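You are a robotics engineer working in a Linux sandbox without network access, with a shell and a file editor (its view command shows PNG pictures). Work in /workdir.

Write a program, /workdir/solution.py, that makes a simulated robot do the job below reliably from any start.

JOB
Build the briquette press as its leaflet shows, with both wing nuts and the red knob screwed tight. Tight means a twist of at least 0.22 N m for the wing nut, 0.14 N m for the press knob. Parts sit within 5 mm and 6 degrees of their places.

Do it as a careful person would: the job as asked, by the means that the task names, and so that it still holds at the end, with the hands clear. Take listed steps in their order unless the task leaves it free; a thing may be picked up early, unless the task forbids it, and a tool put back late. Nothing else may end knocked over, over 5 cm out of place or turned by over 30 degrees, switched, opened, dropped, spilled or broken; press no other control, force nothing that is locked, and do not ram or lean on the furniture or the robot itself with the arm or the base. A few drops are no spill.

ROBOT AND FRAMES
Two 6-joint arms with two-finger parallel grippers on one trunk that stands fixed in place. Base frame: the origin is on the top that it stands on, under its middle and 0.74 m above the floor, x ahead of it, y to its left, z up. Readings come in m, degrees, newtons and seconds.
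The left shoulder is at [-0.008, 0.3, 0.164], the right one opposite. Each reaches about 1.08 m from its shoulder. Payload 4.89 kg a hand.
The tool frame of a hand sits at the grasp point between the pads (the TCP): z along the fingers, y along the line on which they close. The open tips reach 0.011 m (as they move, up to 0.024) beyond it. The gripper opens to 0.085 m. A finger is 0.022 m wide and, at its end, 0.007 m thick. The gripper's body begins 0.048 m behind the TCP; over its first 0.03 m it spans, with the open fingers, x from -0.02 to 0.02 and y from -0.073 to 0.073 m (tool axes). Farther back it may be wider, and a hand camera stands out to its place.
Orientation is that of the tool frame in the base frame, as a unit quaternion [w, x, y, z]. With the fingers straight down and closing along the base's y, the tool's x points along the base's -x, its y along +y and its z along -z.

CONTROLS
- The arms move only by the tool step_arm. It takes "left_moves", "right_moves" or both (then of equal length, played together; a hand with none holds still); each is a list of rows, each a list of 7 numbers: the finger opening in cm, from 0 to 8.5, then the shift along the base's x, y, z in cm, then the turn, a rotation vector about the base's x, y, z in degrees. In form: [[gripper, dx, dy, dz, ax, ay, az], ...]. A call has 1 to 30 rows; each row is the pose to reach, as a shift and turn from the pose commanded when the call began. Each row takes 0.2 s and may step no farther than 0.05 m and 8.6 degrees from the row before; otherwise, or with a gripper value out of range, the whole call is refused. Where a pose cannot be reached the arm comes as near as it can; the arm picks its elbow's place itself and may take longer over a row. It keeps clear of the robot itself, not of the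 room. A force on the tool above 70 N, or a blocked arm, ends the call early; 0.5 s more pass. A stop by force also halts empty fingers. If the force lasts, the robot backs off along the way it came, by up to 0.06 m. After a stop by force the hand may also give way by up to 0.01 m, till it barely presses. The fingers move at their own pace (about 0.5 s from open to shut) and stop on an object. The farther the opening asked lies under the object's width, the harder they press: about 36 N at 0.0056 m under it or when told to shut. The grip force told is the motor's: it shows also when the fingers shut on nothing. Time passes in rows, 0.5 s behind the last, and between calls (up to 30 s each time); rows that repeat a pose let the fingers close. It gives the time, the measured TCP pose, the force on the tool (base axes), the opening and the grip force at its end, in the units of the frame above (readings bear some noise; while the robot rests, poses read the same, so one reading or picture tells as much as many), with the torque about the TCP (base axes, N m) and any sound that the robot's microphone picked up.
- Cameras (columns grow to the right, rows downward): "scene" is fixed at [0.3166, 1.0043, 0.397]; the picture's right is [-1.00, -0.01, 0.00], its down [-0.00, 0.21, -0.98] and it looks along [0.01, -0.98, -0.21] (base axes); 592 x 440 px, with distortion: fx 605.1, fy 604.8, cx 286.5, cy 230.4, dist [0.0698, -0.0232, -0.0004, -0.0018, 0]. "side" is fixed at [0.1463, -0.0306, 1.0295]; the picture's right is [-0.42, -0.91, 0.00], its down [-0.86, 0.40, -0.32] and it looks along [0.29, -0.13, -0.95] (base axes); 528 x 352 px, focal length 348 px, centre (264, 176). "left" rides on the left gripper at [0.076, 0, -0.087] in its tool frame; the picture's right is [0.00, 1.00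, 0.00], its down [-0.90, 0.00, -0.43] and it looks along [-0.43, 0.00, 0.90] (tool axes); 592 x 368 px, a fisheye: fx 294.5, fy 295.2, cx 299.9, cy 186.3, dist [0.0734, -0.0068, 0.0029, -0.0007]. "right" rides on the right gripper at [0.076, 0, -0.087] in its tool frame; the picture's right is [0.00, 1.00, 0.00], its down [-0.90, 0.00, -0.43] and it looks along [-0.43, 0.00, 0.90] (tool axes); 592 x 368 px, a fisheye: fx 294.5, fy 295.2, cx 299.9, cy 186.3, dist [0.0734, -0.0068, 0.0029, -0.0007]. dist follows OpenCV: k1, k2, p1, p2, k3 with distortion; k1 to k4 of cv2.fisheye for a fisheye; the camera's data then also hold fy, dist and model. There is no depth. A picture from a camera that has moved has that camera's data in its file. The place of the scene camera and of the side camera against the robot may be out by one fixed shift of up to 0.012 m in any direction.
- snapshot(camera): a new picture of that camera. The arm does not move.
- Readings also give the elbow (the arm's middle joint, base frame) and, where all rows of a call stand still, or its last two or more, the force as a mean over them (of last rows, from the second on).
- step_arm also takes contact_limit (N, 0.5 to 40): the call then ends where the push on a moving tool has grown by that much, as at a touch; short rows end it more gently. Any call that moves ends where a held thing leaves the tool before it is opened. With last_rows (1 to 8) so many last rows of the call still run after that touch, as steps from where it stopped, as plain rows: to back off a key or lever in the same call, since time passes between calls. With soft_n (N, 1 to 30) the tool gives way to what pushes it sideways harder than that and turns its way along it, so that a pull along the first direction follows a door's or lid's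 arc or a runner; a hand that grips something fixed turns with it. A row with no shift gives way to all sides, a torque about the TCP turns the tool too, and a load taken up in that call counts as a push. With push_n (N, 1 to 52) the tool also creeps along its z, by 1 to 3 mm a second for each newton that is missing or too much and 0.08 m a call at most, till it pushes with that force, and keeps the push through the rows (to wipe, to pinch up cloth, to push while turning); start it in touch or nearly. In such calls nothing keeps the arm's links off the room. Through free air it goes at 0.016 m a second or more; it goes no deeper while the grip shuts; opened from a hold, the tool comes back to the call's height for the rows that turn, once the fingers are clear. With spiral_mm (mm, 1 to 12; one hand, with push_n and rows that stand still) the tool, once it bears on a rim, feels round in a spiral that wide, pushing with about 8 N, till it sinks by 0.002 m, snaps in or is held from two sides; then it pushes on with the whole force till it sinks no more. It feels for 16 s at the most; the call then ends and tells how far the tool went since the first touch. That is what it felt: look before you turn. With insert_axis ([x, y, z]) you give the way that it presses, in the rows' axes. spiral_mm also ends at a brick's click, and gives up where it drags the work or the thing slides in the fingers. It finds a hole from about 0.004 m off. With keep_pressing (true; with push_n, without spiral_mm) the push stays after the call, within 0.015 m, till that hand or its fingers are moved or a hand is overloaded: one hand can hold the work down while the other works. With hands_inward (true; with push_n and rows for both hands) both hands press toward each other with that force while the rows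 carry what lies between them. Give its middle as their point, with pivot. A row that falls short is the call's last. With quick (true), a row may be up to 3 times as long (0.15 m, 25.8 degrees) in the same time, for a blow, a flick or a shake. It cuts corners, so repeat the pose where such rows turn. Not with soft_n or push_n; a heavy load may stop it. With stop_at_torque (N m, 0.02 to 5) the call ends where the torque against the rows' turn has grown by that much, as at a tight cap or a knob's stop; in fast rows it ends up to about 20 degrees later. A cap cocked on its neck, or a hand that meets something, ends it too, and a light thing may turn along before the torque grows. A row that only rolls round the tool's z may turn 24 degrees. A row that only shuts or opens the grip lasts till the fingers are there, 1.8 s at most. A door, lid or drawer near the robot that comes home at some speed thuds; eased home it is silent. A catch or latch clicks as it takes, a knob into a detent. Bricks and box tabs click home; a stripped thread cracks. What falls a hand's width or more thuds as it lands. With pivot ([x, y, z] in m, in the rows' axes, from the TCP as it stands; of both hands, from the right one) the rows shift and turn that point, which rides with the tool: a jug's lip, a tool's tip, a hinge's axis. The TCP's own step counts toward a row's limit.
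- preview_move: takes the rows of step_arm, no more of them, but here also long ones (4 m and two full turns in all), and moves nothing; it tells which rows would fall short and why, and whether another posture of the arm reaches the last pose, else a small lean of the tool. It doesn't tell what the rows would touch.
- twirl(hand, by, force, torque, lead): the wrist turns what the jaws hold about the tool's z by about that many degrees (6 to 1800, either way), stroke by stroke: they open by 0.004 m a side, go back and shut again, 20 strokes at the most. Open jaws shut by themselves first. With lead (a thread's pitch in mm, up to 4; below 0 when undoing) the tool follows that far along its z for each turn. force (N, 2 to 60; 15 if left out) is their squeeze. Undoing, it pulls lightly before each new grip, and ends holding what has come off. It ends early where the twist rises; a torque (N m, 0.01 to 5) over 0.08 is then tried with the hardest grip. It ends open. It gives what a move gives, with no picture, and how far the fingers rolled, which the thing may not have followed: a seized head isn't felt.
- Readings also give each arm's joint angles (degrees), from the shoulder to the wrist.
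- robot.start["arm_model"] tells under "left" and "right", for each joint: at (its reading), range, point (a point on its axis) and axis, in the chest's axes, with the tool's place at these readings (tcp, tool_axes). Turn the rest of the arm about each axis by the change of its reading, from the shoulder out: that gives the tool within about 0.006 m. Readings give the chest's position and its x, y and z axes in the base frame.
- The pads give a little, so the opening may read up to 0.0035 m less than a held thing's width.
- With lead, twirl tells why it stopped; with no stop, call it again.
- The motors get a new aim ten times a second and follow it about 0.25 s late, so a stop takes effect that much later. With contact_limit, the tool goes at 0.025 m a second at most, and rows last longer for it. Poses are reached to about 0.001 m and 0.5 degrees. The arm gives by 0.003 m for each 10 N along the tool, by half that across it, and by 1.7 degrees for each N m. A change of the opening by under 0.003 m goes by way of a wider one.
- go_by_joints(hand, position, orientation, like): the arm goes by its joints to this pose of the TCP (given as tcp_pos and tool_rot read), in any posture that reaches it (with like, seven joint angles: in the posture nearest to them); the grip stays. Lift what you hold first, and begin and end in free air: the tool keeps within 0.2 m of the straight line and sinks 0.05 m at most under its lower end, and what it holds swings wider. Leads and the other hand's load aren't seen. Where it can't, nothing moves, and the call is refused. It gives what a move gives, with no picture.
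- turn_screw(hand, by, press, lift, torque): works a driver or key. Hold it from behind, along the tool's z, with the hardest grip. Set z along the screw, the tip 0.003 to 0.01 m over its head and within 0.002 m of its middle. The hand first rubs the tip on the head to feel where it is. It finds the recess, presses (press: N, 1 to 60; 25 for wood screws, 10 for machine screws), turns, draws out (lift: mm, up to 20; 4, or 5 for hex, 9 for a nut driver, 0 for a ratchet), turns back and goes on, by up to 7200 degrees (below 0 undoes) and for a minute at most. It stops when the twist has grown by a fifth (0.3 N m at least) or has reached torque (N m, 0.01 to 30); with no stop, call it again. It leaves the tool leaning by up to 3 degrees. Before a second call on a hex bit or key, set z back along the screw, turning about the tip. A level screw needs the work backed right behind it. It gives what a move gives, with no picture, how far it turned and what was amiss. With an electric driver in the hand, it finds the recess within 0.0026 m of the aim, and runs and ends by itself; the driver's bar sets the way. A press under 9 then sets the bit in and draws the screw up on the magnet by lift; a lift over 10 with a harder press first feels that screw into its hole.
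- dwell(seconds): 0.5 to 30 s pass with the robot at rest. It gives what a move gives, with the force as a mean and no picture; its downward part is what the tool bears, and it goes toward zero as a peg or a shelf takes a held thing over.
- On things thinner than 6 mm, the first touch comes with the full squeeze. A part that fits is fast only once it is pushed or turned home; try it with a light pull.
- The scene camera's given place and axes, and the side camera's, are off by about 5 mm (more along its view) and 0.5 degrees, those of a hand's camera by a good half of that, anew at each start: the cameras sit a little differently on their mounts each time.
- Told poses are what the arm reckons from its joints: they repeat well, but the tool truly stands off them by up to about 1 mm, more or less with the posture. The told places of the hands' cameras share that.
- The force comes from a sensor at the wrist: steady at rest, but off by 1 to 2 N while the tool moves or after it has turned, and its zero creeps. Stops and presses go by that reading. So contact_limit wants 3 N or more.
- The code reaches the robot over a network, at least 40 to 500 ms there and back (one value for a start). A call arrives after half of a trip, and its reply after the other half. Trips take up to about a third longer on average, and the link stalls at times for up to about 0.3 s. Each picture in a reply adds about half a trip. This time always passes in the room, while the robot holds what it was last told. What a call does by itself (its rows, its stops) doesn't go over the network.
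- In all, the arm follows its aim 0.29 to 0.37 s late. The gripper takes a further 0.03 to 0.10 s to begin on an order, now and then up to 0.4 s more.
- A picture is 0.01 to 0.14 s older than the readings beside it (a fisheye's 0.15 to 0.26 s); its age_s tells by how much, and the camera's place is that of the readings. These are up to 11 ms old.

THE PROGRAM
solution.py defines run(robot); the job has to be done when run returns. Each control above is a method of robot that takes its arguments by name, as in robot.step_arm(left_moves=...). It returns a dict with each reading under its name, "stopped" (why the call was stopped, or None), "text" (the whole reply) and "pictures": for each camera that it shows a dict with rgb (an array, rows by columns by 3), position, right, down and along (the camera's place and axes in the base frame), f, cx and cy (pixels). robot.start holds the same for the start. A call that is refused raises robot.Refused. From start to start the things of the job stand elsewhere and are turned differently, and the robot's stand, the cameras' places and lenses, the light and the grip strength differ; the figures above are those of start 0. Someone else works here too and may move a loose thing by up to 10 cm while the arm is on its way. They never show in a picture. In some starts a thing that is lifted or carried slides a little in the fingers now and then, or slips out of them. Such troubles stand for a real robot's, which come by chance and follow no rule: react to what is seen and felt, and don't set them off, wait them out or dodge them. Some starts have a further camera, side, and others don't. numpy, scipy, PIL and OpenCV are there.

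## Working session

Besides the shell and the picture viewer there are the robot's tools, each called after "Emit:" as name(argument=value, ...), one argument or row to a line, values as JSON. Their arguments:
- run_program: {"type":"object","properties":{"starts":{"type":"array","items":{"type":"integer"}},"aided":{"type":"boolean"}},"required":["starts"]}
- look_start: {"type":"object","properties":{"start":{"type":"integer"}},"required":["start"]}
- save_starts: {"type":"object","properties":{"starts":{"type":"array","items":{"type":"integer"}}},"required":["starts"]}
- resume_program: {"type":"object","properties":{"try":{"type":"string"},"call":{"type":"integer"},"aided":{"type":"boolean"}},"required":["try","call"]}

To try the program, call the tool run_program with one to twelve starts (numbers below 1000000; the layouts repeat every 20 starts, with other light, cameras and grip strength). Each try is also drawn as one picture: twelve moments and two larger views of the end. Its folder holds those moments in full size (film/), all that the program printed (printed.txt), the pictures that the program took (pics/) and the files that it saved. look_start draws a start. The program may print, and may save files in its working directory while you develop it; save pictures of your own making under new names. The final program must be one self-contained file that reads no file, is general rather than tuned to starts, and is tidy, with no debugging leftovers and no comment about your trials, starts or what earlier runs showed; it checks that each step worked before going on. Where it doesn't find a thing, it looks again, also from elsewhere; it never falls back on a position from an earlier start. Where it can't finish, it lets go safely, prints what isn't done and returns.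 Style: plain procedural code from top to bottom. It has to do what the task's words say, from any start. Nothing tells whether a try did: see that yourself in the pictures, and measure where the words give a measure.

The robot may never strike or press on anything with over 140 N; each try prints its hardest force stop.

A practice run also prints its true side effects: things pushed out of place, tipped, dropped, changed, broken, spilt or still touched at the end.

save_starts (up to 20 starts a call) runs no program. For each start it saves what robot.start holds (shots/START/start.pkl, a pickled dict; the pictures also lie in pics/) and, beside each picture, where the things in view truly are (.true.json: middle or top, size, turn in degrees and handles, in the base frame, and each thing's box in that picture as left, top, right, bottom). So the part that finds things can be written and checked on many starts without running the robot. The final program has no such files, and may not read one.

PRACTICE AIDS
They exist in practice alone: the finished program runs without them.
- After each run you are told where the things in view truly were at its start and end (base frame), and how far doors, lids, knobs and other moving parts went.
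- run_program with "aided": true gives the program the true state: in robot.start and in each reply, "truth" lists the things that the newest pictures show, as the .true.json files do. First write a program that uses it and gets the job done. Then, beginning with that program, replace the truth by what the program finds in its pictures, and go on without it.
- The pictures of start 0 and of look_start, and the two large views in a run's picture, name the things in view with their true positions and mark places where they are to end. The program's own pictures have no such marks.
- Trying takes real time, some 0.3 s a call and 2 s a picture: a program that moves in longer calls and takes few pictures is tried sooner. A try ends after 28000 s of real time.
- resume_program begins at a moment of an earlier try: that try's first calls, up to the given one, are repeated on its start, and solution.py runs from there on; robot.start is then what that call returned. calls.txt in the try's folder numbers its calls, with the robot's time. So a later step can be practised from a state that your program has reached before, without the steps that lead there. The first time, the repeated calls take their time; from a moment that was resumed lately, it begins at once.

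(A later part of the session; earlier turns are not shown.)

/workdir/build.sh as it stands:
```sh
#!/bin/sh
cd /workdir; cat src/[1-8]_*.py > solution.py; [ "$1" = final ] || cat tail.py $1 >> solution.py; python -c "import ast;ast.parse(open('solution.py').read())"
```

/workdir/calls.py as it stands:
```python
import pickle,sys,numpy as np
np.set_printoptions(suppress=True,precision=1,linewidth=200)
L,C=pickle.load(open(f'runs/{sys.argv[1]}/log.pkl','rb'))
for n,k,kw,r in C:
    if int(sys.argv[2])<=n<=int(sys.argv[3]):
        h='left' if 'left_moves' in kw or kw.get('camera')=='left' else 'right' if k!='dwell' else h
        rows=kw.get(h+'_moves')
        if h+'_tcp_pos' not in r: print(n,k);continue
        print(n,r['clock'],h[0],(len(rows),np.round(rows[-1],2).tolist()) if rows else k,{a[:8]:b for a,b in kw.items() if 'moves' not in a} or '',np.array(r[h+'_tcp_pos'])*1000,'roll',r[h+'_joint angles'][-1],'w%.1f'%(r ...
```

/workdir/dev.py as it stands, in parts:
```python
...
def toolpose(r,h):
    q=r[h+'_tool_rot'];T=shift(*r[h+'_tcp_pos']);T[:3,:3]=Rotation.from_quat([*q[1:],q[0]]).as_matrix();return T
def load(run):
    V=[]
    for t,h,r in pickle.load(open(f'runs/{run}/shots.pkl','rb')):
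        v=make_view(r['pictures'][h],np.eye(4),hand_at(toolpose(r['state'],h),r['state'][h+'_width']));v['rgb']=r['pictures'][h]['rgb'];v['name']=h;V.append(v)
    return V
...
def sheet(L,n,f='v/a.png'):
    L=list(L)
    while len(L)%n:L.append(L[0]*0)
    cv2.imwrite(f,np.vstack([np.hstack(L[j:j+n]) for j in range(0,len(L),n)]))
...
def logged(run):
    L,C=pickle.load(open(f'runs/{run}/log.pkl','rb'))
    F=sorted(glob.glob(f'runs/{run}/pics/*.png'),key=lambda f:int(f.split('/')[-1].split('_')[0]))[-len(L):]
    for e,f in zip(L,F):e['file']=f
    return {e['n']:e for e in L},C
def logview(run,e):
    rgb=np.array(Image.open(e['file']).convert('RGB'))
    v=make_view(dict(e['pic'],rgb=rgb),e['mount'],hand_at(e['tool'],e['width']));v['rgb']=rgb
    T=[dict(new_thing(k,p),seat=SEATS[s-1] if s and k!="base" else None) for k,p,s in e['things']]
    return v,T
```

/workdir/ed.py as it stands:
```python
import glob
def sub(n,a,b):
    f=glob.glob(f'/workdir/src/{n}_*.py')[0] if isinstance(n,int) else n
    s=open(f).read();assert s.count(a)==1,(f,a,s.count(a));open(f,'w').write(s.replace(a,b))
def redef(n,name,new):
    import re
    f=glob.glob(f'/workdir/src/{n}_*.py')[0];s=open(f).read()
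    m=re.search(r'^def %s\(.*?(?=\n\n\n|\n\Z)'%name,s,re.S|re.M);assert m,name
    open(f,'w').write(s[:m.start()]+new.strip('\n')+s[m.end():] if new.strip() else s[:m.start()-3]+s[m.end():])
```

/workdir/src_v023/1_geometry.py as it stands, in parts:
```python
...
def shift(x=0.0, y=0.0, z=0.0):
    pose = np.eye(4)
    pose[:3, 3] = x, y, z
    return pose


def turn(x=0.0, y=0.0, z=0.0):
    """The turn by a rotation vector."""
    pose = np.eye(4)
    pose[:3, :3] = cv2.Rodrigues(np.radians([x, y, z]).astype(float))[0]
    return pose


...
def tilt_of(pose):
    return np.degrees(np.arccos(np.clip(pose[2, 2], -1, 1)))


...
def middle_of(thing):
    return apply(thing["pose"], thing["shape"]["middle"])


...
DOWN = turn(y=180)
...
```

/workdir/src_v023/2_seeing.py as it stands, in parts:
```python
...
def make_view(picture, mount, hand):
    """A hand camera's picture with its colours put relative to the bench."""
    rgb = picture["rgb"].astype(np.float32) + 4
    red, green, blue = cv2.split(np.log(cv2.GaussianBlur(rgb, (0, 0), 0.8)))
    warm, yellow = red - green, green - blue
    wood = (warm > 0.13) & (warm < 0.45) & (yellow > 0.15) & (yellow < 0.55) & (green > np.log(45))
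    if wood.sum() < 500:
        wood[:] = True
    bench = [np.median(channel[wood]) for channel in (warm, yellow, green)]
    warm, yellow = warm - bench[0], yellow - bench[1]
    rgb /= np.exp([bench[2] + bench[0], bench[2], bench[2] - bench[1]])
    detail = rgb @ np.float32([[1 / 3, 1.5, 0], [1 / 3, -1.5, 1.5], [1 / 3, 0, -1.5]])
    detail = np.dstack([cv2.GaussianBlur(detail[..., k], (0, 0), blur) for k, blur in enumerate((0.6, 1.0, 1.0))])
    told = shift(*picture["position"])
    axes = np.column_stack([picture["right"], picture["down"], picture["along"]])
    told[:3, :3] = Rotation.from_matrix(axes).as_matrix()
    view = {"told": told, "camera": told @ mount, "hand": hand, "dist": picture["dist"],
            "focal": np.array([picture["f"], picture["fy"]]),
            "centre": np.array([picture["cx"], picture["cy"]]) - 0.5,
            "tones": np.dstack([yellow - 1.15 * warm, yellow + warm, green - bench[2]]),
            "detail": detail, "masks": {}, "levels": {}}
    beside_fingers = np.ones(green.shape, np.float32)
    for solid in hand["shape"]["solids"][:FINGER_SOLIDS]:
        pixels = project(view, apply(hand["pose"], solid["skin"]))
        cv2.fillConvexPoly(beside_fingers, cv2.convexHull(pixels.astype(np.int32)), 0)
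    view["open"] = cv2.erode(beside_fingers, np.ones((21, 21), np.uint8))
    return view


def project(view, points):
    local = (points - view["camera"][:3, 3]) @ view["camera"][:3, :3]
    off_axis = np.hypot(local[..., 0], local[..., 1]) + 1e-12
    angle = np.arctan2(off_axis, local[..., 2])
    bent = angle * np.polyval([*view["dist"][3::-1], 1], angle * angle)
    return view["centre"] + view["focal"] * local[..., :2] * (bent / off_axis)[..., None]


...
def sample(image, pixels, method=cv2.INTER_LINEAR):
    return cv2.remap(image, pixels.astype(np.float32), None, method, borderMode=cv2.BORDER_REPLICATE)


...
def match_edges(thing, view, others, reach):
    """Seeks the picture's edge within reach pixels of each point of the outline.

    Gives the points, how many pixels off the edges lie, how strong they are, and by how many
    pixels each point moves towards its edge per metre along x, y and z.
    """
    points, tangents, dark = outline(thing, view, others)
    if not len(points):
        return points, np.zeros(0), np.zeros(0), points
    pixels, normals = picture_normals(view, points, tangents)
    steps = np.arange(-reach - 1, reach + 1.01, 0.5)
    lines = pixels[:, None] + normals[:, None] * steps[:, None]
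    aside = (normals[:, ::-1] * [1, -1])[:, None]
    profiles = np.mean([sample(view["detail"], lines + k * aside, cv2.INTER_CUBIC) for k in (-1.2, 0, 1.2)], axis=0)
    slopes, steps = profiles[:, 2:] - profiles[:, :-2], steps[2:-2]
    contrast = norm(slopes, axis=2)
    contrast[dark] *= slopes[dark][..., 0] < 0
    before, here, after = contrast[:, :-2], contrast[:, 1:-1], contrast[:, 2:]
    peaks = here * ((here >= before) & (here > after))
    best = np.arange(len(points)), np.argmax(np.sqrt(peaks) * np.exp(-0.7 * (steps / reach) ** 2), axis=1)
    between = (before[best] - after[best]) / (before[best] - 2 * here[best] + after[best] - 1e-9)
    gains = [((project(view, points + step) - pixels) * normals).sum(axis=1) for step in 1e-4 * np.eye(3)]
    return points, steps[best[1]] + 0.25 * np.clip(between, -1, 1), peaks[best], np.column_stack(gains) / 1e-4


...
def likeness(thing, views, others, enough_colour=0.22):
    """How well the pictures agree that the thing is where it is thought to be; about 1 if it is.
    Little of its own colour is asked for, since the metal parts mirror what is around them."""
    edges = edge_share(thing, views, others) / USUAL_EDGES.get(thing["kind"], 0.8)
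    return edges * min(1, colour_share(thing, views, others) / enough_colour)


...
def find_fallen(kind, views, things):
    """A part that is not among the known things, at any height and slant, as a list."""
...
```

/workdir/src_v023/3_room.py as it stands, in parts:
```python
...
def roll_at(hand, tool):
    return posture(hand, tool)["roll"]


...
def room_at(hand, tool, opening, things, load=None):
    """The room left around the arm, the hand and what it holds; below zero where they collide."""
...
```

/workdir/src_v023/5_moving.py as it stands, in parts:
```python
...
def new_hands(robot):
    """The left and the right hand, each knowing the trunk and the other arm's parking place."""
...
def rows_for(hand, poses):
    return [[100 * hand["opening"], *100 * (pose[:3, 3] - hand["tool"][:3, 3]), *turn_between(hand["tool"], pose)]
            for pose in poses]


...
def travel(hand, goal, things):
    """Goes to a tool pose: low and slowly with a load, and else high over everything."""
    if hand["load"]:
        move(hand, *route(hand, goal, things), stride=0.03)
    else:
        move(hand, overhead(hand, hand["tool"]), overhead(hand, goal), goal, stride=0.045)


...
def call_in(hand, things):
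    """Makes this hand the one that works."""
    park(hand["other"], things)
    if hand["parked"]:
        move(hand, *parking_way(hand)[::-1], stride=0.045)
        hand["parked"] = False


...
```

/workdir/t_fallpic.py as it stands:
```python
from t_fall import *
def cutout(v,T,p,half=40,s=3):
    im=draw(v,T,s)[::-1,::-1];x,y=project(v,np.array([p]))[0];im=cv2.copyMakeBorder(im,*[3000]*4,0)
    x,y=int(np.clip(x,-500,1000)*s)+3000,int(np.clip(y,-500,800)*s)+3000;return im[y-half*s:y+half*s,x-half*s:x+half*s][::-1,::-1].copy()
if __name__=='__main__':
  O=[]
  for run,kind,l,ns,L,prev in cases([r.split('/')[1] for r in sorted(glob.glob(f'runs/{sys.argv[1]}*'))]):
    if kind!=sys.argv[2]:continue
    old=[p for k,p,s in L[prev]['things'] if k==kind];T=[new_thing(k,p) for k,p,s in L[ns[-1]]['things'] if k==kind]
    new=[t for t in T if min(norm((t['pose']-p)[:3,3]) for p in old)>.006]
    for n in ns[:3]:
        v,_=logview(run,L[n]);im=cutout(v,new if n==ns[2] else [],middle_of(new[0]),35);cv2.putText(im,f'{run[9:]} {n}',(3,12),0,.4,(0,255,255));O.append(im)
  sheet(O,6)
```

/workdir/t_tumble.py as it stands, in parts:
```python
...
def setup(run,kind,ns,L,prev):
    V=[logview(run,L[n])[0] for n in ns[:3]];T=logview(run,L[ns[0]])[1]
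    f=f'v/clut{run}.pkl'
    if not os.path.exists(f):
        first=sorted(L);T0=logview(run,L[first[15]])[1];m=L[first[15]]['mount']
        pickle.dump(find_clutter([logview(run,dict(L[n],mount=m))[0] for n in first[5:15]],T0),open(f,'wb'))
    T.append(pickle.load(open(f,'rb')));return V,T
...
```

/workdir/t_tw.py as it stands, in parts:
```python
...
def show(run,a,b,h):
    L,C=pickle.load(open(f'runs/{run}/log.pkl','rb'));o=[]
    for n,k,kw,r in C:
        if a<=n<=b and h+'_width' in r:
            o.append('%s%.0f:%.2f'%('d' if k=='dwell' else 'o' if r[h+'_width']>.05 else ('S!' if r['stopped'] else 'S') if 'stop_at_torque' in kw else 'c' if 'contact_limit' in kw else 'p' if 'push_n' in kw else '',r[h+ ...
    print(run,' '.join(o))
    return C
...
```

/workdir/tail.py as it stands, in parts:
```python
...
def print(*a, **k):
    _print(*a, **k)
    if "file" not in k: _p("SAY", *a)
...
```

```bash
cd /workdir && cat exp_nut.py | head -40; python calls.py 023_start24 352 362; python calls.py 023_start24 494 501; sed -n '359,361p;497,499p' runs/023_start24/calls.txt | cut -c1-150
```

```text
import pickle as _pk, time as _tm, traceback as _tb
np.set_printoptions(suppress=True, precision=1, linewidth=200)
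_D = {"things": [], "pending": [], "n": 0, "log": [], "t": 0, "truth": [], "hand": None, "calls": []}
_NAME={'base':'press base','pin':'core pin','disc':'ejector disc','pipe':'press pipe','plate':'guide plate','nut':'wing nut','plunger':'hollow plunger','bar':'press bar'}
def _p(*a): _D.setdefault("f", open("log.txt", "w") if "f" not in _D else None); print("[%d %.0f]" % (_D["n"], _D["t"]), *a, file=_D["f"], flush=True)
def _flush():
    h = _D["hand"]
    for n, v, rgb, meta in _D["pending"]:
        T = list(_D["things"]) + ([h["load"]["part"]] if h["load"] else [])
        _D["log"].append(dict(meta, n=n, things=[(t["kind"], t["pose"], next((i + 1 for i, s in enumerate(SEATS) if s is t["seat"]), 0)) for t in T if t["kind"] != "clutter"], load=bool(h["load"])))
    _D["pending"] = []
class _Robot:
    def __init__(s, r): s.r = r; s.start = r.start; s.Refused = r.Refused
    def __getattr__(s, k):
        def f(**kw):
            _flush()
            if _D["t"] > _D.get("limit", 1500) or _D["n"] > 800: raise RuntimeError("dev limit")
            try: r = getattr(s.r, k)(**kw)
            except s.Refused as e: _D["n"] += 1; _p("REFUSED", k, e); raise
            _D["n"] += 1; _D["t"] = r.get("clock", _D["t"]); _D["truth"] = r.get("truth", _D["truth"]); _D["last"] = r
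            _D["calls"].append((_D["n"], k, kw, {a: b for a, b in r.items() if a not in ("pictures", "text")}))
            odd = {a[-5:]: str(b).split(";")[0] for a, b in r.items() if ("reach" in a and "every" not in a) or "short" in a or a == "heard"}
            if odd or (r["stopped"] and "as much as was asked" not in r["stopped"]): _p("   !", k, (r["stopped"] or "").split(";")[0][:110], odd)
            return r
        return f
def _wrap(name, after=None, before=None):
    g = globals()[name]
    def f(*a, **k):
        b = before(*a, **k) if before else None
        r = g(*a, **k)
        if after: after(r, b, *a, **k)
        return r
    globals()[name] = f
def _d(A): return np.r_[A[:3, 3] * 1000, turn_between(np.eye(4), A)]
def _tr(t):
    c = [x for x in _D["truth"] if x["name"] == _NAME.get(t["kind"])]
    if not c: return ""
    x = min(c, key=lambda x: norm(np.array(x["centre"]) - middle_of(t)))
352 843.6 l (18, [0.0, 0.0, 0.0, 0.02, 0.0, 0.0, -179.91]) {'stop_at_': 0.21000000000000002} [ 365.1 -276.7  126.6] roll 27.9 w16.8 F [1.8, 2.3, 1.9] T -0.21 stopped in row 6 (left hand): 
353 845.2 l (1, [5.3, 0.0, 0.0, 0.0, 0.0, 0.0, 0.0])  [ 365.1 -276.7  126.6] roll 28.2 w53.2 F [0.5, 2.5, 1.6] T -0.02 
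354 847.0 l (1, [0.0, 0.0, 0.0, 0.0, 0.0, 0.0, 0.0])  [ 365.1 -276.7  126.7] roll 28.1 w16.8 F [0.0, 3.6, 2.7] T -0.04 
355 848.5 l (2, [0.0, 0.0, 0.0, -0.0, 0.0, 0.0, -3.0])  [ 365.1 -276.7  126.7] roll 25.6 w16.8 F [0.7, 2.8, 2.3] T 0.11 
356 850.0 l (2, [0.0, 0.0, 0.0, -0.0, 0.0, 0.0, -3.0])  [ 364.9 -276.6  126.7] roll 22.8 w16.8 F [0.8, 3.6, 2.7] T 0.24 
357 851.6 l (2, [0.0, 0.0, 0.0, -0.0, 0.0, 0.0, -3.0])  [ 364.8 -276.4  126.7] roll 19.9 w17.6 F [-0.3, 4.1, 3.1] T 0.32 
358 853.2 l (2, [0.0, 0.0, 0.0, -0.0, 0.0, 0.0, -3.0])  [ 364.7 -276.4  126.7] roll 16.9 w17.6 F [0.8, 3.0, 2.4] T 0.38 
359 854.8 l (2, [0.0, 0.0, 0.0, -0.0, 0.0, 0.0, -3.0])  [ 364.7 -276.3  126.6] roll 14.0 w17.6 F [0.2, 3.7, 3.5] T 0.41 
360 856.3 l (1, [2.86, 0.0, 0.0, 0.0, 0.0, 0.0, 0.0])  [ 364.6 -276.3  126.6] roll 13.4 w28.8 F [0.9, 3.3, 2.6] T -0.03 
361 858.3 l (4, [2.86, -0.02, 0.01, 5.17, 0.0, 0.0, 0.0])  [ 364.5 -276.6  178.2] roll 13.4 w28.8 F [0.8, 3.7, 2.8] T -0.06 
362 snapshot
494 1181.2 r (2, [0.0, 0.0, 0.0, -0.0, 0.0, 0.0, -3.0])  [ 386.6 -165.   197.6] roll -58.6 w41.2 F [-1.0, 0.0, 3.0] T 0.17 
495 1182.8 r (2, [0.0, 0.0, 0.0, -0.0, 0.0, 0.0, -3.0])  [ 386.4 -164.9  197.7] roll -55.7 w41.2 F [-1.5, -0.3, 3.0] T 0.19 
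496 1184.4 r (2, [0.0, 0.0, 0.0, -0.0, 0.0, 0.0, -3.0])  [ 386.3 -164.9  197.7] roll -52.7 w41.2 F [-1.4, 0.1, 2.9] T 0.24 
497 1186.0 r (2, [0.0, 0.0, 0.0, -0.0, 0.0, 0.0, -3.0])  [ 386.5 -165.3  197.8] roll -49.9 w41.2 F [-1.3, 1.0, 4.3] T 0.26 
498 1187.6 r (1, [5.22, 0.0, 0.0, 0.0, 0.0, 0.0, 0.0])  [ 386.3 -165.4  196.7] roll -49.4 w52.0 F [-0.1, -0.2, 0.6] T 0.0 
499 1189.7 r (5, [5.22, 0.02, -0.07, 6.16, 0.0, 0.0, 0.0])  [ 386.9 -166.   258.3] roll -49.5 w52.0 F [-0.6, -0.1, 0.4] T 0.0 
500 snapshot
501 1194.6 r (12, [5.22, 15.29, -25.39, 16.57, -0.97, 0.49, -67.82])  [ 539.7 -419.6  424. ] roll -16.3 w52.0 F [-0.6, 1.0, 2.2] T 0.06 
359 854.8 s step_arm
360 856.3 s step_arm
361 858.3 s step_arm
497 1186.0 s step_arm
498 1187.6 s step_arm
499 1189.7 s step_arm
```

```bash
cd /workdir && cat > solution.py <<'E'
def run(robot):
    side = "left" if robot.start["left_tcp_pos"][2] < 0.22 else "right"
    go = lambda rows: robot.step_arm(**{side + "_moves": rows})
    r = go([[0, 0, 0, 0, 0, 0, 0]]); z = r[side + "_wrist_torque"][2]; out = []
    for k in range(16):
        r = go([[0, 0, 0, 0, 0, 0, 2]] * 2); out.append(round(r[side + "_wrist_torque"][2] - z, 2))
    print(side, out)
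    go([[6, 0, 0, 0, 0, 0, 0]])
E
```

```text
(no output)
```

Emit:
resume_program(
  try="023_start24",
  call=360,
  aided=true,
)

```text
start 24: the program ran to its end; ended at 885 s after 18 calls; force stops 0; side effects: none; picture: runs/024_start24/film.png
truly, at the start (base frame, m): press base middle [0.385, -0.164, 0.054], turned -101.0 degrees; core pin middle [0.536, 0.173, 0.055], turned -96.0 degrees; ejector disc middle [0.226, 0.053, 0.008], turned -69.0 degrees; press pipe middle [0.353, 0.17, 0.038], turned -81.0 degrees; hollow plunger middle [0.441, -0.358, 0.056], turned -83.0 degrees; core pin middle [0.531, 0.13, 0.055], turned -96.0 degrees; ejector disc middle [0.287, 0.188, 0.008], turned -68.0 degrees; press pipe middle [0.393, 0.064, 0.038], turned -64.0 degrees; hollow plunger middle [0.386, -0.455, 0.056], turned -100.0 degrees; core pin middle [0.526, 0.086, 0.055], turned -96.0 degrees; ejector disc middle [0.317, 0.063, 0.008], turned -72.0 degrees; press pipe middle [0.425, 0.168, 0.038], turned -84.0 degrees; hollow plunger middle [0.453, -0.445, 0.056], turned -113.0 degrees; guide plate middle [0.222, -0.129, 0.017], turned -79.0 degrees; press bar middle [0.505, -0.067, 0.016], turned -92.0 degrees; wing nut middle [0.282, -0.345, 0.013], turned -45.0 degrees
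truly, at the end (base frame, m): press base middle [0.385, -0.164, 0.054], turned -101.0 degrees; core pin middle [0.397, -0.101, 0.054], turned -111.0 degrees; ejector disc middle [0.386, -0.165, 0.032], turned -111.0 degrees; press pipe middle [0.386, -0.164, 0.062], turned -121.0 degrees; hollow plunger middle [0.441, -0.358, 0.056], turned -83.0 degrees; core pin middle [0.385, -0.165, 0.054], turned -111.0 degrees; ejector disc middle [0.397, -0.101, 0.032], turned -120.0 degrees; press pipe middle [0.374, -0.227, 0.062], turned -95.0 degrees; hollow plunger middle [0.386, -0.455, 0.056], turned -100.0 degrees; core pin middle [0.373, -0.227, 0.054], turned -121.0 degrees; ejector disc middle [0.373, -0.227, 0.032], turned -131.0 degrees; press pipe middle [0.397, -0.101, 0.062], turned -115.0 degrees; hollow plunger middle [0.453, -0.445, 0.056], turned -113.0 degrees; guide plate middle [0.385, -0.164, 0.094], turned -101.0 degrees; press bar middle [0.359, 0.115, 0.016], turned -30.0 degrees; wing nut middle [0.406, -0.052, 0.112], turned -67.0 degrees
left [-0.17, -0.23, -0.31, -0.36, -0.42, -0.43, -0.42, -0.37, -0.41, -0.37, -0.34, -0.33, -0.34, -0.31, -0.32, -0.27]
```

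Emit:
resume_program(
  try="023_start24",
  call=498,
  aided=true,
)

```text
start 24: the program ran to its end; ended at 1217 s after 18 calls; force stops 0; side effects: none; picture: runs/025_start24/film.png
truly, at the start (base frame, m): press base middle [0.385, -0.164, 0.054], turned -101.0 degrees; core pin middle [0.536, 0.173, 0.055], turned -96.0 degrees; ejector disc middle [0.226, 0.053, 0.008], turned -69.0 degrees; press pipe middle [0.353, 0.17, 0.038], turned -81.0 degrees; hollow plunger middle [0.441, -0.358, 0.056], turned -83.0 degrees; core pin middle [0.531, 0.13, 0.055], turned -96.0 degrees; ejector disc middle [0.287, 0.188, 0.008], turned -68.0 degrees; press pipe middle [0.393, 0.064, 0.038], turned -64.0 degrees; hollow plunger middle [0.386, -0.455, 0.056], turned -100.0 degrees; core pin middle [0.526, 0.086, 0.055], turned -96.0 degrees; ejector disc middle [0.317, 0.063, 0.008], turned -72.0 degrees; press pipe middle [0.425, 0.168, 0.038], turned -84.0 degrees; hollow plunger middle [0.453, -0.445, 0.056], turned -113.0 degrees; guide plate middle [0.222, -0.129, 0.017], turned -79.0 degrees; press bar middle [0.505, -0.067, 0.016], turned -92.0 degrees; wing nut middle [0.282, -0.345, 0.013], turned -45.0 degrees
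truly, at the end (base frame, m): press base middle [0.385, -0.164, 0.054], turned -101.0 degrees; core pin middle [0.397, -0.101, 0.054], turned -111.0 degrees; press pipe middle [0.386, -0.164, 0.062], turned -121.0 degrees; hollow plunger middle [0.396, -0.1, 0.096], turned -19.0 degrees; core pin middle [0.385, -0.165, 0.054], turned -111.0 degrees; press pipe middle [0.374, -0.227, 0.062], turned -98.0 degrees; hollow plunger middle [0.374, -0.227, 0.096], turned -73.0 degrees; core pin middle [0.373, -0.227, 0.054], turned -122.0 degrees; ejector disc middle [0.373, -0.227, 0.032], turned -132.0 degrees; press pipe middle [0.397, -0.1, 0.062], turned -118.0 degrees; hollow plunger middle [0.385, -0.165, 0.096], turned -74.0 degrees; guide plate middle [0.385, -0.164, 0.094], turned -101.0 degrees; press bar middle [0.385, -0.164, 0.156], turned -98.0 degrees; wing nut middle [0.406, -0.052, 0.112], turned -67.0 degrees; wing nut middle [0.364, -0.276, 0.112], turned -13.0 degrees; press knob middle [0.385, -0.164, 0.18], turned 163.0 degrees
right [-0.1, -0.22, -0.25, -0.25, -0.25, -0.22, -0.19, -0.18, -0.15, -0.14, -0.11, -0.09, -0.07, -0.08, -0.07, -0.07]
```

```bash
cd /workdir && ./build.sh && cat t_tumble.py | head -30; cat t_fall.py; cat > t_crop.py <<'E'
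from dev import *
run=sys.argv[1];P=np.array(eval(sys.argv[2]));L,C=logged(run);o=[]
for n in map(int,sys.argv[3:]):
    v,T=logview(run,L[n]);x,y=project(v,P).astype(int);im=np.pad(v['rgb'],((80,80),(80,80),(0,0)))[max(y+10,0):y+150,max(x+10,0):x+150]
    o.append(cv2.resize(im[:,:,::-1],(330,330),interpolation=cv2.INTER_CUBIC))
sheet(o,4,'v/'+run+'.png')
E
python t_crop.py 021_start42 .356,.102,.005 137 139 141 143; python t_crop.py 021_start49 .441,0,.005 91 93 95 97; python -c "
import cv2,numpy as np
cv2.imwrite('v/a.png',np.vstack([cv2.imread('v/021_start%d.png'%s) for s in (42,49)]))"
```

```text
from t_fall import *
from t_fallpic import cutout
import os
def setup(run,kind,ns,L,prev):
    V=[logview(run,L[n])[0] for n in ns[:3]];T=logview(run,L[ns[0]])[1]
    f=f'v/clut{run}.pkl'
    if not os.path.exists(f):
        first=sorted(L);T0=logview(run,L[first[15]])[1];m=L[first[15]]['mount']
        pickle.dump(find_clutter([logview(run,dict(L[n],mount=m))[0] for n in first[5:15]],T0),open(f,'wb'))
    T.append(pickle.load(open(f,'rb')));return V,T
def true_of(kind,ns,L,T):
    later=[m for m in sorted(L) if m>=ns[0]]
    for m in later[:4]:
        c=[x for x in L[m]['truth'] if x['name']==NAME.get(kind) and min([norm(x['centre']-middle_of(t)) for t in of_kind(T,kind)]+[1])>.006]
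        if c:return c
    return []
if __name__=='__main__':
  O=[]
  for run,kind,l,ns,L,prev in cases([r.split('/')[1] for r in sorted(glob.glob(f'runs/{sys.argv[1]}*'))]):
    if kind not in sys.argv[2:]:continue
    V,T=setup(run,kind,ns,L,prev);t0=time.process_time()
    for p in loose(T,kind):
        if times_seen(p,V,T)>.8 and not pin_down(p,V,T):T=without(T,p)
    tr=true_of(kind,ns,L,T)
    R=find_fallen(kind,V,T);k=np.argmax([e*(1 if i%2 else 1.2) for i,(e,g) in enumerate(R)]);g=R[k][1];x=min(tr,key=lambda x:norm(x['centre']-middle_of(g)),default=None)
    print(run[9:],kind,ns[0],'cpu %.0f'%(time.process_time()-t0),(middle_of(g)*1000).round(),'lk %.2f tilt %.0f'%(likeness(g,V,T),tilt_of(g['pose'])),x and f"| {x['tilt']} off {norm(x['centre']-middle_of(g))*1000:.0f} |",*['%.0f'%e+('@%.0f'%tilt_of(g['pose']) if i%2 else '') for i,(e,g) in enumerate(R)],flush=True)
    for v in V[::2]:
        im=cv2.resize(cutout(v,[g],middle_of(g),int(SHAPES[kind]['reach']*1000+12)),(210,210),interpolation=cv2.INTER_AREA);cv2.putText(im,f'{run[9:]} {ns[0]}',(3,12),0,.4,(0,255,255));O.append(im)
  sheet(O,6,f'v/t_{sys.argv[2]}.png')
# collects drop cases: (run, kind, look numbers of the search, things before, things after)
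from dev import *
import re
def cases(runs):
    for run in runs:
        L,C=logged(run);txt=open(f'runs/{run}/log.txt').read().split('\n');ev=[(int(re.match(r'\[(\d+)',l)[1]),l) for l in txt if l.startswith('[')]
        for i,(n,l) in enumerate(ev):
            if 'INJECT' in l:
                kind=l.split()[3];nxt=next((m for m,x in ev[i+1:] if 'PICK' in x),10**6)
                ns=[m for m in L if n<m<=nxt];prev=max(m for m in L if m<=n)
                yield run,kind,l,ns,L,prev
if __name__=='__main__':
    for run,kind,l,ns,L,prev in sorted(cases([r.split('/')[1] for r in sorted(glob.glob(f'runs/{sys.argv[1]}*'))]),key=lambda c:c[1]):
        old=[p for k,p,s in L[prev]['things'] if k==kind];T=[new_thing(k,p) for k,p,s in L[ns[-1]]['things'] if k==kind]
        new=[t for t in T if min(norm((t['pose']-p)[:3,3]) for p in old)>.006]
        o=[]
        tr=[x for m in ns for x in L[m]['truth'] if x['name']==NAME.get(kind)]
        for t in new:
            x=min(tr,key=lambda x:norm(x['centre']-middle_of(t)),default=None)
            o.append(f"{(middle_of(t)*1000).round()} tilt {tilt_of(t['pose']):.0f}"+(f" | true tilt {x['tilt']} off {norm(x['centre']-middle_of(t))*1000:.0f}" if x and norm(x['centre']-middle_of(t))<.03 else ''))
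        print(run[9:],kind,ns[0],len(ns),'z',l.split()[-1][:-1],'MISSING' if len(T)<len(old) else '',*o)
```

View /workdir/v/a.png

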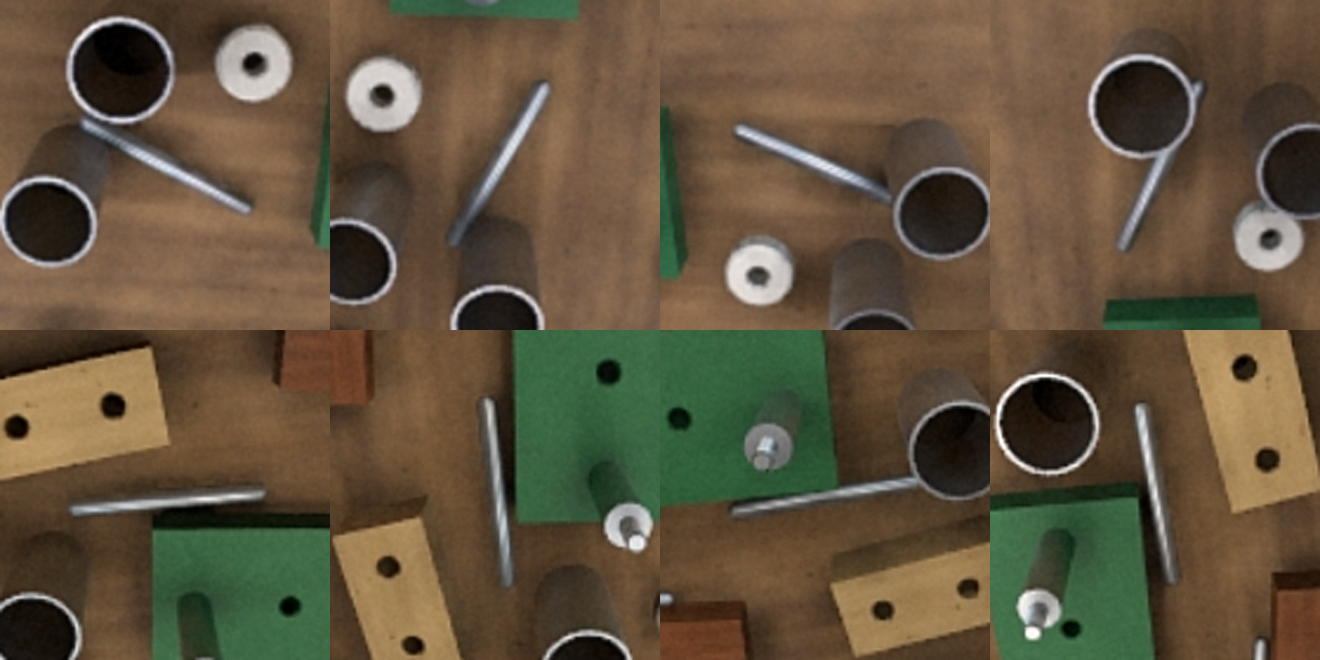

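```bash
cd /workdir && cat > t_pin.py <<'E'
from t_tumble import *
def pin_cases():
    for run in [r.split('/')[1] for r in sorted(glob.glob('runs/0[12][890-1]_*'))]:
        if not os.path.exists(f'runs/{run}/log.pkl'):continue
        txt=open(f'runs/{run}/log.txt').read()
        if 'INJECT pin' not in txt:continue
        L,C=logged(run);ns=sorted(L);done=[]
        for i,n in enumerate(ns[:-3]):
            grp=ns[i:i+3]
            if not all(L[m]['tool'][2,3]>.24 and L[m]['width']>.08 for m in grp) or i<16:continue
            for x in L[n]['truth']:
                if x['name']=='core pin' and x['tilt']>15 and all(norm(L[m]['tool'][:2,3]-x['centre'][:2])<.13 for m in grp) and sum(norm(np.subtract(d[0],x['centre']))<.004 for d in done)<2 and all(i-d[1]>=3 for d in done):
                    done.append((x['centre'],i));V,T=setup(run,'pin',grp,L,None)
                    T=[t for t in T if not(t['kind']=='pin' and not t['seat'] and (norm(middle_of(t)-x['centre'])<.04 or not any(y['name']=='core pin' and norm(middle_of(t)-y['centre'])<.03 for y in L[n]['truth'])))]
                    yield run,n,V,T,x
def err(p,x):
    d=middle_of(p)-x['centre'];a=p['pose'][:3,2];return '%3.0f/%4.1f/%2.0f'%(abs(d@a)*1000,norm(d-(d@a)*a)*1000,abs(min(tilt_of(p['pose']),180-tilt_of(p['pose']))-min(x['tilt'],180-x['tilt'])))
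if __name__=='__main__':
    pickle.dump(list(pin_cases()),open('v/pins.pkl','wb'))
E
export OMP_NUM_THREADS=1; python t_pin.py; cat > t_pin2.py <<'E'
from t_pin import *
for run,n,V,T,x in pickle.load(open('v/pins.pkl','rb'))[int(sys.argv[1])::2]:
    o=[]
    for mode in (0,1):
        W=[{**v,'detail':np.dstack([v['tones'][...,1]*.25,v['tones'][...,0]*.15,v['detail'][...,0]*0])} for v in V] if mode else V
        R=find_fallen('pin',W,T);o+=[f"{err(p,x)} e{p['evidence']:.0f} {likeness(p,V,T):.2f}" for p in R] or ['none']
    print(run,n,np.array(x['centre'])*1000,x['tilt'],' | '.join(o),flush=True)
E
(python t_pin2.py 0 > v/p1.txt & python t_pin2.py 1 > v/p2.txt; wait); cat v/p1.txt v/p2.txt | sort
```

```text
019_start22 45 [ 477. -102.    5.] 90   2/ 3.4/ 0 e29 0.97 |   1/ 0.8/ 0 e28 1.26
019_start23 45 [ 485. -184.    5.] 90   1/ 2.5/ 0 e41 1.12 |   0/ 0.0/ 0 e61 1.33
019_start23 82 [ 485. -184.    5.] 90   1/ 2.8/ 0 e42 1.12 |   0/ 0.3/ 0 e62 1.29
019_start25 60 [402. -96.  29.] 90   0/ 2.1/ 2 e26 1.18 |   1/ 0.5/ 0 e17 1.31
019_start25 82 [402. -96.  29.] 90   0/ 2.3/ 0 e22 1.15 |   1/ 0.9/ 0 e16 1.30
019_start30 60 [ 405. -135.   29.] 90   0/ 4.5/ 0 e28 1.05 |   1/ 1.0/ 0 e36 1.35
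019_start30 94 [ 408. -136.   29.] 90   0/ 4.6/ 0 e26 1.02 |   1/ 1.4/ 0 e32 1.37Traceback (most recent call last):
  File "/workdir/t_pin2.py", line 6, in <module>
    R=find_fallen('pin',W,T);o+=[f"{err(p,x)} e{p['evidence']:.0f} {likeness(p,V,T):.2f}" for p in R] or ['none']
  File "/workdir/src/2_seeing.py", line 447, in find_fallen
    views = [{**view, "stray": stray_colour(view, form["colour"], things)} for view in views]
                               ~~~~~~~~~~~~^^^^^^^^^^^^^^^^^^^^^^^^^^^^^^
  File "/workdir/src/2_seeing.py", line 374, in stray_colour
    for solid in thing["shape"]["solids"] if thing["shape"]["colour"] else ():
                                             ~~~~~~~~~~~~~~^^^^^^^^^^
KeyError: 'colour'
Traceback (most recent call last):
  File "/workdir/t_pin2.py", line 6, in <module>
    R=find_fallen('pin',W,T);o+=[f"{err(p,x)} e{p['evidence']:.0f} {likeness(p,V,T):.2f}" for p in R] or ['none']
  File "/workdir/src/2_seeing.py", line 447, in find_fallen
    views = [{**view, "stray": stray_colour(view, form["colour"], things)} for view in views]
                               ~~~~~~~~~~~~^^^^^^^^^^^^^^^^^^^^^^^^^^^^^^
  File "/workdir/src/2_seeing.py", line 374, in stray_colour
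    for solid in thing["shape"]["solids"] if thing["shape"]["colour"] else ():
                                             ~~~~~~~~~~~~~~^^^^^^^^^^
KeyError: 'colour'
```

```bash
cd /workdir && rm v/clut*.pkl; export OMP_NUM_THREADS=1; python t_pin.py; (python t_pin2.py 0 > v/p1.txt & python t_pin2.py 1 > v/p2.txt; wait); cat v/p1.txt v/p2.txt | sort | grep -v ^019_start2
```

```text
019_start30 60 [ 405. -135.   29.] 90   0/ 4.5/ 0 e28 1.05 |   1/ 1.0/ 0 e36 1.35
019_start30 94 [ 408. -136.   29.] 90   0/ 4.6/ 0 e26 1.02 |   1/ 1.4/ 0 e32 1.37
020_start40 112 [514. 107.  40.] 90   1/ 5.0/ 0 e28 0.81 | none
020_start40 96 [514. 107.  40.] 90   1/ 4.5/ 0 e30 0.87 | none
020_start41 129 [442. -63.   5.] 90   3/ 2.8/ 0 e46 1.20 |   1/ 0.6/ 0 e19 1.22
020_start41 145 [472. -13.  37.] 99  13/ 8.9/ 9 e16 0.63 |   0/ 1.0/ 9 e23 1.21
020_start41 160 [442. -63.   5.] 90  58/36.6/19 e11 1.17 |  57/33.6/10 e26 1.34
020_start41 175 [472. -14.  37.] 99   2/ 2.5/ 1 e21 0.86 |   2/ 2.2/ 2 e27 1.20
020_start47 107 [503. -80.  19.] 72   1/ 3.6/ 4 e19 1.20 |   6/ 0.8/ 2 e10 1.20
020_start47 123 [477.  72.   5.] 90   2/ 3.9/ 0 e27 0.97 |   1/ 1.7/ 0 e9 1.30
020_start47 153 [503. -80.  19.] 72   1/96.0/11 e28 1.16 | none
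020_start51 109 [430.   7.   5.] 90   1/ 7.2/ 0 e23 0.79 |  12/ 0.6/ 0 e34 1.31
020_start51 125 [419. -29.  19.] 73   6/14.8/17 e53 1.23 |   2/ 1.3/ 1 e19 1.29
020_start51 155 [419. -29.  19.] 73   1/ 7.2/17 e34 1.24 |   1/ 1.1/ 0 e23 1.29
020_start58 106 [442. -71.   5.] 90   1/ 2.2/ 0 e29 0.98 |   0/ 1.4/ 0 e36 1.35
020_start58 90 [442. -71.   5.] 90   2/ 1.9/ 0 e28 1.01 |   0/ 1.6/ 0 e33 1.29
021_start42 105 [452.  82.   5.] 90   1/ 2.5/ 0 e21 1.05 |   1/ 0.1/ 0 e37 1.38
021_start42 111 [452.  82.   5.] 90   3/ 2.3/ 1 e13 1.18 |   1/ 0.1/ 0 e34 1.33
021_start42 131 [356. 102.   5.] 90 none |   0/ 0.8/ 0 e39 1.39
021_start42 137 [356. 102.   5.] 90  91/293.6/ 8 e17 0.93 |   0/ 0.8/ 0 e37 1.30
021_start42 45 [433.  48.   5.] 90 none |   0/ 0.7/ 0 e26 1.29
021_start42 51 [433.  48.   5.] 90   0/ 4.3/ 1 e26 0.83 |   1/ 0.8/ 0 e35 1.27
021_start43 145 [240. 115.   5.] 90  16/296.9/ 0 e17 0.66 |   0/ 0.6/ 0 e24 1.36
021_start43 151 [240. 115.   5.] 90   1/ 1.7/ 0 e20 1.31 |   1/ 0.5/ 0 e28 1.34
021_start43 75 [450.  29.   5.] 90  12/ 4.4/ 0 e16 0.86 |   0/ 1.7/ 0 e20 1.30
021_start43 81 [450.  29.   5.] 90   2/ 5.6/ 1 e17 0.88 |   1/ 1.9/ 0 e21 1.26
021_start45 45 [459. -58.   5.] 90   8/ 6.5/ 0 e22 0.80 |   2/ 0.1/ 0 e24 1.30
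021_start45 51 [459. -58.   5.] 90   4/ 6.3/ 0 e25 0.87 |   1/ 0.0/ 0 e27 1.39
021_start49 45 [ 474. -144.    5.] 90   1/ 1.8/ 0 e38 1.11 |   2/ 0.4/ 0 e38 1.25
021_start49 51 [ 474. -144.    5.] 90   0/ 2.4/ 1 e33 1.17 |   1/ 0.8/ 0 e48 1.28
021_start49 85 [441.   0.   5.] 90  26/ 3.6/ 0 e26 0.89 |   0/ 0.9/ 0 e37 1.28
021_start49 91 [441.   0.   5.] 90   1/ 6.1/ 2 e22 0.80 |   1/ 1.1/ 0 e34 1.34
021_start50 103 [143.  68.   5.] 90   2/ 4.0/ 1 e20 1.17 |   1/ 1.4/ 0 e30 1.32
021_start50 109 [143.  68.   5.] 90   5/ 8.7/ 1 e21 0.76 |   1/ 1.6/ 0 e29 1.36
021_start50 45 [ 458. -191.    5.] 90   3/ 3.8/ 1 e20 1.10 |   1/ 1.4/ 0 e21 1.36
021_start50 51 [ 458. -191.    5.] 90   4/ 8.3/ 0 e25 0.71 |   1/ 1.4/ 0 e24 1.33
```

```bash
cd /workdir && export OMP_NUM_THREADS=1; cat > t_pin2.py <<'E'
from t_pin import *
for run,n,V,T,x in [c for c in pickle.load(open('v/pins.pkl','rb')) if c[0][:3]=='020' or c[0] in('019_start25','021_start49')][int(sys.argv[1])::2]:
    o=[]
    for a,b,c in ((.45,.25,0),(.45,.25,.2),(.7,.4,0)):
        W=[{**v,'detail':np.dstack([v['tones'][...,1]*a,v['tones'][...,0]*b,v['detail'][...,0]*c])} for v in V]
        R=find_fallen('pin',W,T);o+=[f"{err(p,x)} e{p['evidence']:.0f} {likeness(p,V,T):.2f}" for p in R] or ['none']
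    print(run,n,np.array(x['centre'])*1000,x['tilt'],' | '.join(o),flush=True)
E
(python t_pin2.py 0 > v/p1.txt & python t_pin2.py 1 > v/p2.txt; wait); cat v/p1.txt v/p2.txt | sort
```

```text
019_start25 60 [402. -96.  29.] 90   1/ 1.7/ 0 e47 1.29 |   0/ 0.9/ 0 e11 1.20 |   1/ 1.0/ 0 e49 1.30
019_start25 82 [402. -96.  29.] 90   1/ 1.8/ 0 e48 1.31 |   4/ 0.9/ 0 e13 1.20 |   1/ 1.9/ 0 e50 1.31
020_start40 112 [514. 107.  40.] 90   2/ 2.0/ 0 e28 1.19 |   2/ 4.3/ 0 e13 0.98 |   2/ 2.0/ 0 e30 1.19
020_start40 96 [514. 107.  40.] 90   0/ 4.2/ 0 e30 1.19 |   0/ 3.6/ 0 e12 0.96 |   1/ 3.9/ 0 e31 1.16
020_start41 129 [442. -63.   5.] 90   1/ 0.2/ 0 e37 1.19 |   1/ 2.6/ 0 e40 1.16 |   1/ 0.2/ 0 e38 1.20
020_start41 145 [472. -13.  37.] 99   0/ 1.0/ 9 e46 1.21 |   1/ 1.7/ 3 e18 1.17 |   0/ 1.0/ 9 e49 1.22
020_start41 160 [442. -63.   5.] 90  57/33.0/11 e47 1.34 |  55/37.6/ 3 e32 1.24 |  57/32.9/11 e51 1.33
020_start41 175 [472. -14.  37.] 99   0/ 1.5/ 1 e43 1.24 |   1/ 4.0/ 9 e36 1.17 |   2/ 2.2/ 1 e47 1.22
020_start47 107 [503. -80.  19.] 72   6/ 0.8/ 2 e32 1.19 |   2/ 3.7/ 5 e22 1.23 |   4/ 2.0/ 5 e37 1.29
020_start47 123 [477.  72.   5.] 90   1/ 1.4/ 0 e25 1.31 |   1/ 3.7/ 0 e16 1.04 |   1/ 1.4/ 0 e27 1.30
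020_start47 153 [503. -80.  19.] 72 none |  14/115.7/14 e10 1.18 | none
020_start51 109 [430.   7.   5.] 90   0/ 0.5/ 0 e50 1.31 |  14/ 3.6/ 3 e18 0.80 |   1/ 0.5/ 0 e50 1.30
020_start51 125 [419. -29.  19.] 73   2/ 1.6/ 2 e46 1.27 |   3/14.8/17 e42 1.15 |   2/ 1.6/ 2 e50 1.28
020_start51 155 [419. -29.  19.] 73   2/ 3.5/ 4 e45 1.30 |   3/ 1.6/17 e38 1.19 |   1/ 1.7/ 1 e47 1.28
020_start58 106 [442. -71.   5.] 90   0/ 1.3/ 0 e59 1.36 |   2/ 1.3/ 0 e42 1.29 |   0/ 1.3/ 0 e61 1.36
020_start58 90 [442. -71.   5.] 90   0/ 1.5/ 0 e57 1.30 |   1/ 1.8/ 0 e37 1.28 |   0/ 1.5/ 0 e57 1.29
021_start49 45 [ 474. -144.    5.] 90   2/ 0.4/ 0 e45 1.24 |   0/ 1.8/ 1 e33 1.10 |   1/ 0.4/ 0 e44 1.26
021_start49 51 [ 474. -144.    5.] 90   2/ 0.8/ 0 e56 1.27 |   1/ 1.2/ 0 e23 1.21 |   2/ 0.8/ 0 e57 1.26
021_start49 85 [441.   0.   5.] 90   1/ 1.0/ 0 e56 1.32 |   1/ 4.3/ 2 e24 1.01 |   2/ 1.0/ 0 e56 1.31
021_start49 91 [441.   0.   5.] 90   0/ 1.2/ 0 e52 1.28 |   3/ 4.4/ 0 e18 1.10 |   0/ 1.2/ 0 e52 1.28
```

```bash
cd /workdir && python - <<'E'
from ed import *
sub(2,'''    profiles = np.mean([sample(view["detail"], lines + k * aside, cv2.INTER_CUBIC) for k in (-1.2, 0, 1.2)], axis=0)
''','''    # The gleam along a lying pin has sharper edges than the pin itself, so that is sought by tint alone.
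    image = view["tints" if thing["kind"] == "pin" and abs(thing["pose"][2, 2]) < 0.9 else "detail"]
    profiles = np.mean([sample(image, lines + k * aside, cv2.INTER_CUBIC) for k in (-1.2, 0, 1.2)], axis=0)
''')
sub(2,'''    beside_fingers = np.ones(''','''    view["tints"] = view["tones"] * np.float32([0.25, 0.45, 0])
    beside_fingers = np.ones(''')
E
cat > t_body.py <<'E'
from dev import *
from t_plan import R
import os
H={h['side']:h for h in new_hands(R)}
out=[]
for f in sorted(glob.glob('runs/02[1-3]_*/log.pkl')):
    L,C=pickle.load(open(f,'rb'));last=None
    for n,k,kw,r in C:
        if k=='preview_move':
            h='left' if 'left_moves' in kw else 'right';why=str(r.get(h+' hand would fall short',''))
            if 'body' in why:
                row=kw[h+'_moves'][-1];T=toolpose(last,h);P=shift(*T[:3,3]+np.array(row[1:4])/100)@turn(*row[4:])@shift(*-T[:3,3])@T
                out.append((h,*(P[:3,3]*1000).round(),*(P[:3,2]).round(1),round(roll_at(H[h],P)),row[0].__round__(),why.split(';')[1][10:16],round(room_at(H[h],P,row[0]/100,[])*1000)))
        elif 'left_tcp_pos' in r:last=r
seen=set()
for o in sorted(out):
    k=(o[0],round(o[1]/30),round(o[2]/30),round(o[7]/40))
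    if k not in seen:print(*o)
    seen.add(k)
E
python t_body.py
```

```text
left 168.0 -331.0 28.0 -0.0 -0.2 -1.0 -22 3 0.019  15
left 219.0 -393.0 28.0 0.0 -0.2 -1.0 -9 8 0.016  1
left 220.0 -397.0 27.0 -0.0 -0.0 -1.0 -24 8 0.015  0
left 220.0 -397.0 27.0 0.0 0.0 -1.0 156 8 0.016  0
left 235.0 -405.0 27.0 0.0 -0.0 -1.0 -13 8 0.01 m 16
right 155.0 -145.0 49.0 0.2 0.3 -0.9 -157 8 0.059  -1000
right 160.0 -252.0 34.0 0.0 0.0 -1.0 -16 8 0.109  -1000
right 166.0 -341.0 32.0 -0.3 -0.4 -0.9 -143 7 0.113  15
right 284.0 -347.0 27.0 0.0 -0.0 -1.0 -44 7 0.018  30
right 284.0 -347.0 27.0 0.0 -0.0 -1.0 -14 7 0.018  11
right 284.0 -347.0 27.0 -0.0 0.0 -1.0 136 7 0.017  30
right 284.0 -347.0 27.0 -0.0 0.0 -1.0 151 7 0.017  30
right 288.0 -338.0 27.0 0.0 -0.0 -1.0 -76 7 0.01 m 30
right 359.0 -394.0 28.0 0.3 0.4 -0.9 113 8 0.009  30
right 396.0 -347.0 36.0 0.4 0.5 -0.8 -77 8 0.029  30
```

```bash
cd /workdir && ./build.sh final && cat >> solution.py <<'E'


def run(robot):
    import pickle
    hands = new_hands(robot); rng = np.random.default_rng(0); out = []
    for hand in hands:
        call_in(hand, []); travel(hand, shift(0.42, -0.13, 0.25) @ DOWN, [])
        travel(hand, shift(0.42, -0.13, 0.25) @ turn(z=-roll_at(hand, hand["tool"])) @ DOWN, [])
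        for k in range(260):
            lean = rng.choice([0, 0, 20, 40, 55]); az = rng.uniform(0, 360)
            end = np.array([rng.uniform(0.02, 0.2), rng.uniform(-0.5, 0.3), rng.choice([0.025, 0.025, 0.1, 0.245])])
            L = turn(*lean * turn(z=az)[:3, 0])
            yaw = rng.uniform(-120, 120) - roll_at(hand, shift(*(end + [0.45, -0.1, 0]) / 2) @ DOWN)
            O = L @ turn(z=yaw) @ DOWN
            begin = np.array([0.42 + 0.2 * O[0, 2], np.clip(end[1], -0.35, 0.2), end[2]])
            poses = [shift(*p) @ O for p in np.linspace(begin, end, 30)]
            hand["opening"] = rng.choice([0.03, 0.07])
            try: r = robot.preview_move(**{hand["side"] + "_moves": np.array(rows_for(hand, poses)).tolist()})
            except robot.Refused as e: continue
            out.append((hand["side"], poses, hand["opening"], r.get(hand["side"] + " hand would fall short")))
    pickle.dump(out, open("rays.pkl", "wb"))
E
```

```text
(no output)
```

Emit:
run_program(
  starts=[0],
  aided=true,
)

```text
start 0: the program ran to its end; ended at 83 s after 529 calls; force stops 0; side effects: none; picture: runs/026_start0/film.png
truly, at the start (base frame, m): press base middle [0.405, -0.131, 0.054], turned -90.0 degrees; core pin middle [0.507, 0.168, 0.055], turned -93.0 degrees; ejector disc middle [0.251, 0.037, 0.008], turned -78.0 degrees; press pipe middle [0.328, 0.132, 0.038], turned -63.0 degrees; hollow plunger middle [0.493, -0.259, 0.056], turned -88.0 degrees; core pin middle [0.505, 0.124, 0.055], turned -93.0 degrees; ejector disc middle [0.144, 0.063, 0.008], turned -102.0 degrees; press pipe middle [0.4, 0.058, 0.038], turned -68.0 degrees; hollow plunger middle [0.42, -0.437, 0.056], turned -113.0 degrees; core pin middle [0.502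, 0.08, 0.055], turned -93.0 degrees; ejector disc middle [0.329, 0.065, 0.008], turned -103.0 degrees; press pipe middle [0.432, 0.147, 0.038], turned -81.0 degrees; hollow plunger middle [0.493, -0.389, 0.056], turned -72.0 degrees; guide plate middle [0.231, -0.164, 0.017], turned -111.0 degrees; press bar middle [0.524, -0.069, 0.016], turned -100.0 degrees; wing nut middle [0.372, -0.325, 0.013], turned -32.0 degrees
truly, at the end (base frame, m): press base middle [0.405, -0.131, 0.054], turned -90.0 degrees; core pin middle [0.507, 0.168, 0.055], turned -93.0 degrees; ejector disc middle [0.251, 0.037, 0.008], turned -78.0 degrees; press pipe middle [0.328, 0.132, 0.038], turned -63.0 degrees; hollow plunger middle [0.493, -0.259, 0.056], turned -88.0 degrees; core pin middle [0.505, 0.124, 0.055], turned -93.0 degrees; ejector disc middle [0.144, 0.063, 0.008], turned -102.0 degrees; press pipe middle [0.4, 0.058, 0.038], turned -68.0 degrees; hollow plunger middle [0.42, -0.437, 0.056], turned -113.0 degrees; core pin middle [0.502, 0.08, 0.055], turned -93.0 degrees; ejector disc middle [0.329, 0.065, 0.008], turned -103.0 degrees; press pipe middle [0.432, 0.147, 0.038], turned -81.0 degrees; hollow plunger middle [0.493, -0.389, 0.056], turned -72.0 degrees; guide plate middle [0.231, -0.164, 0.017], turned -111.0 degrees; press bar middle [0.524, -0.069, 0.016], turned -100.0 degrees; wing nut middle [0.372, -0.325, 0.013], turned -32.0 degrees
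```

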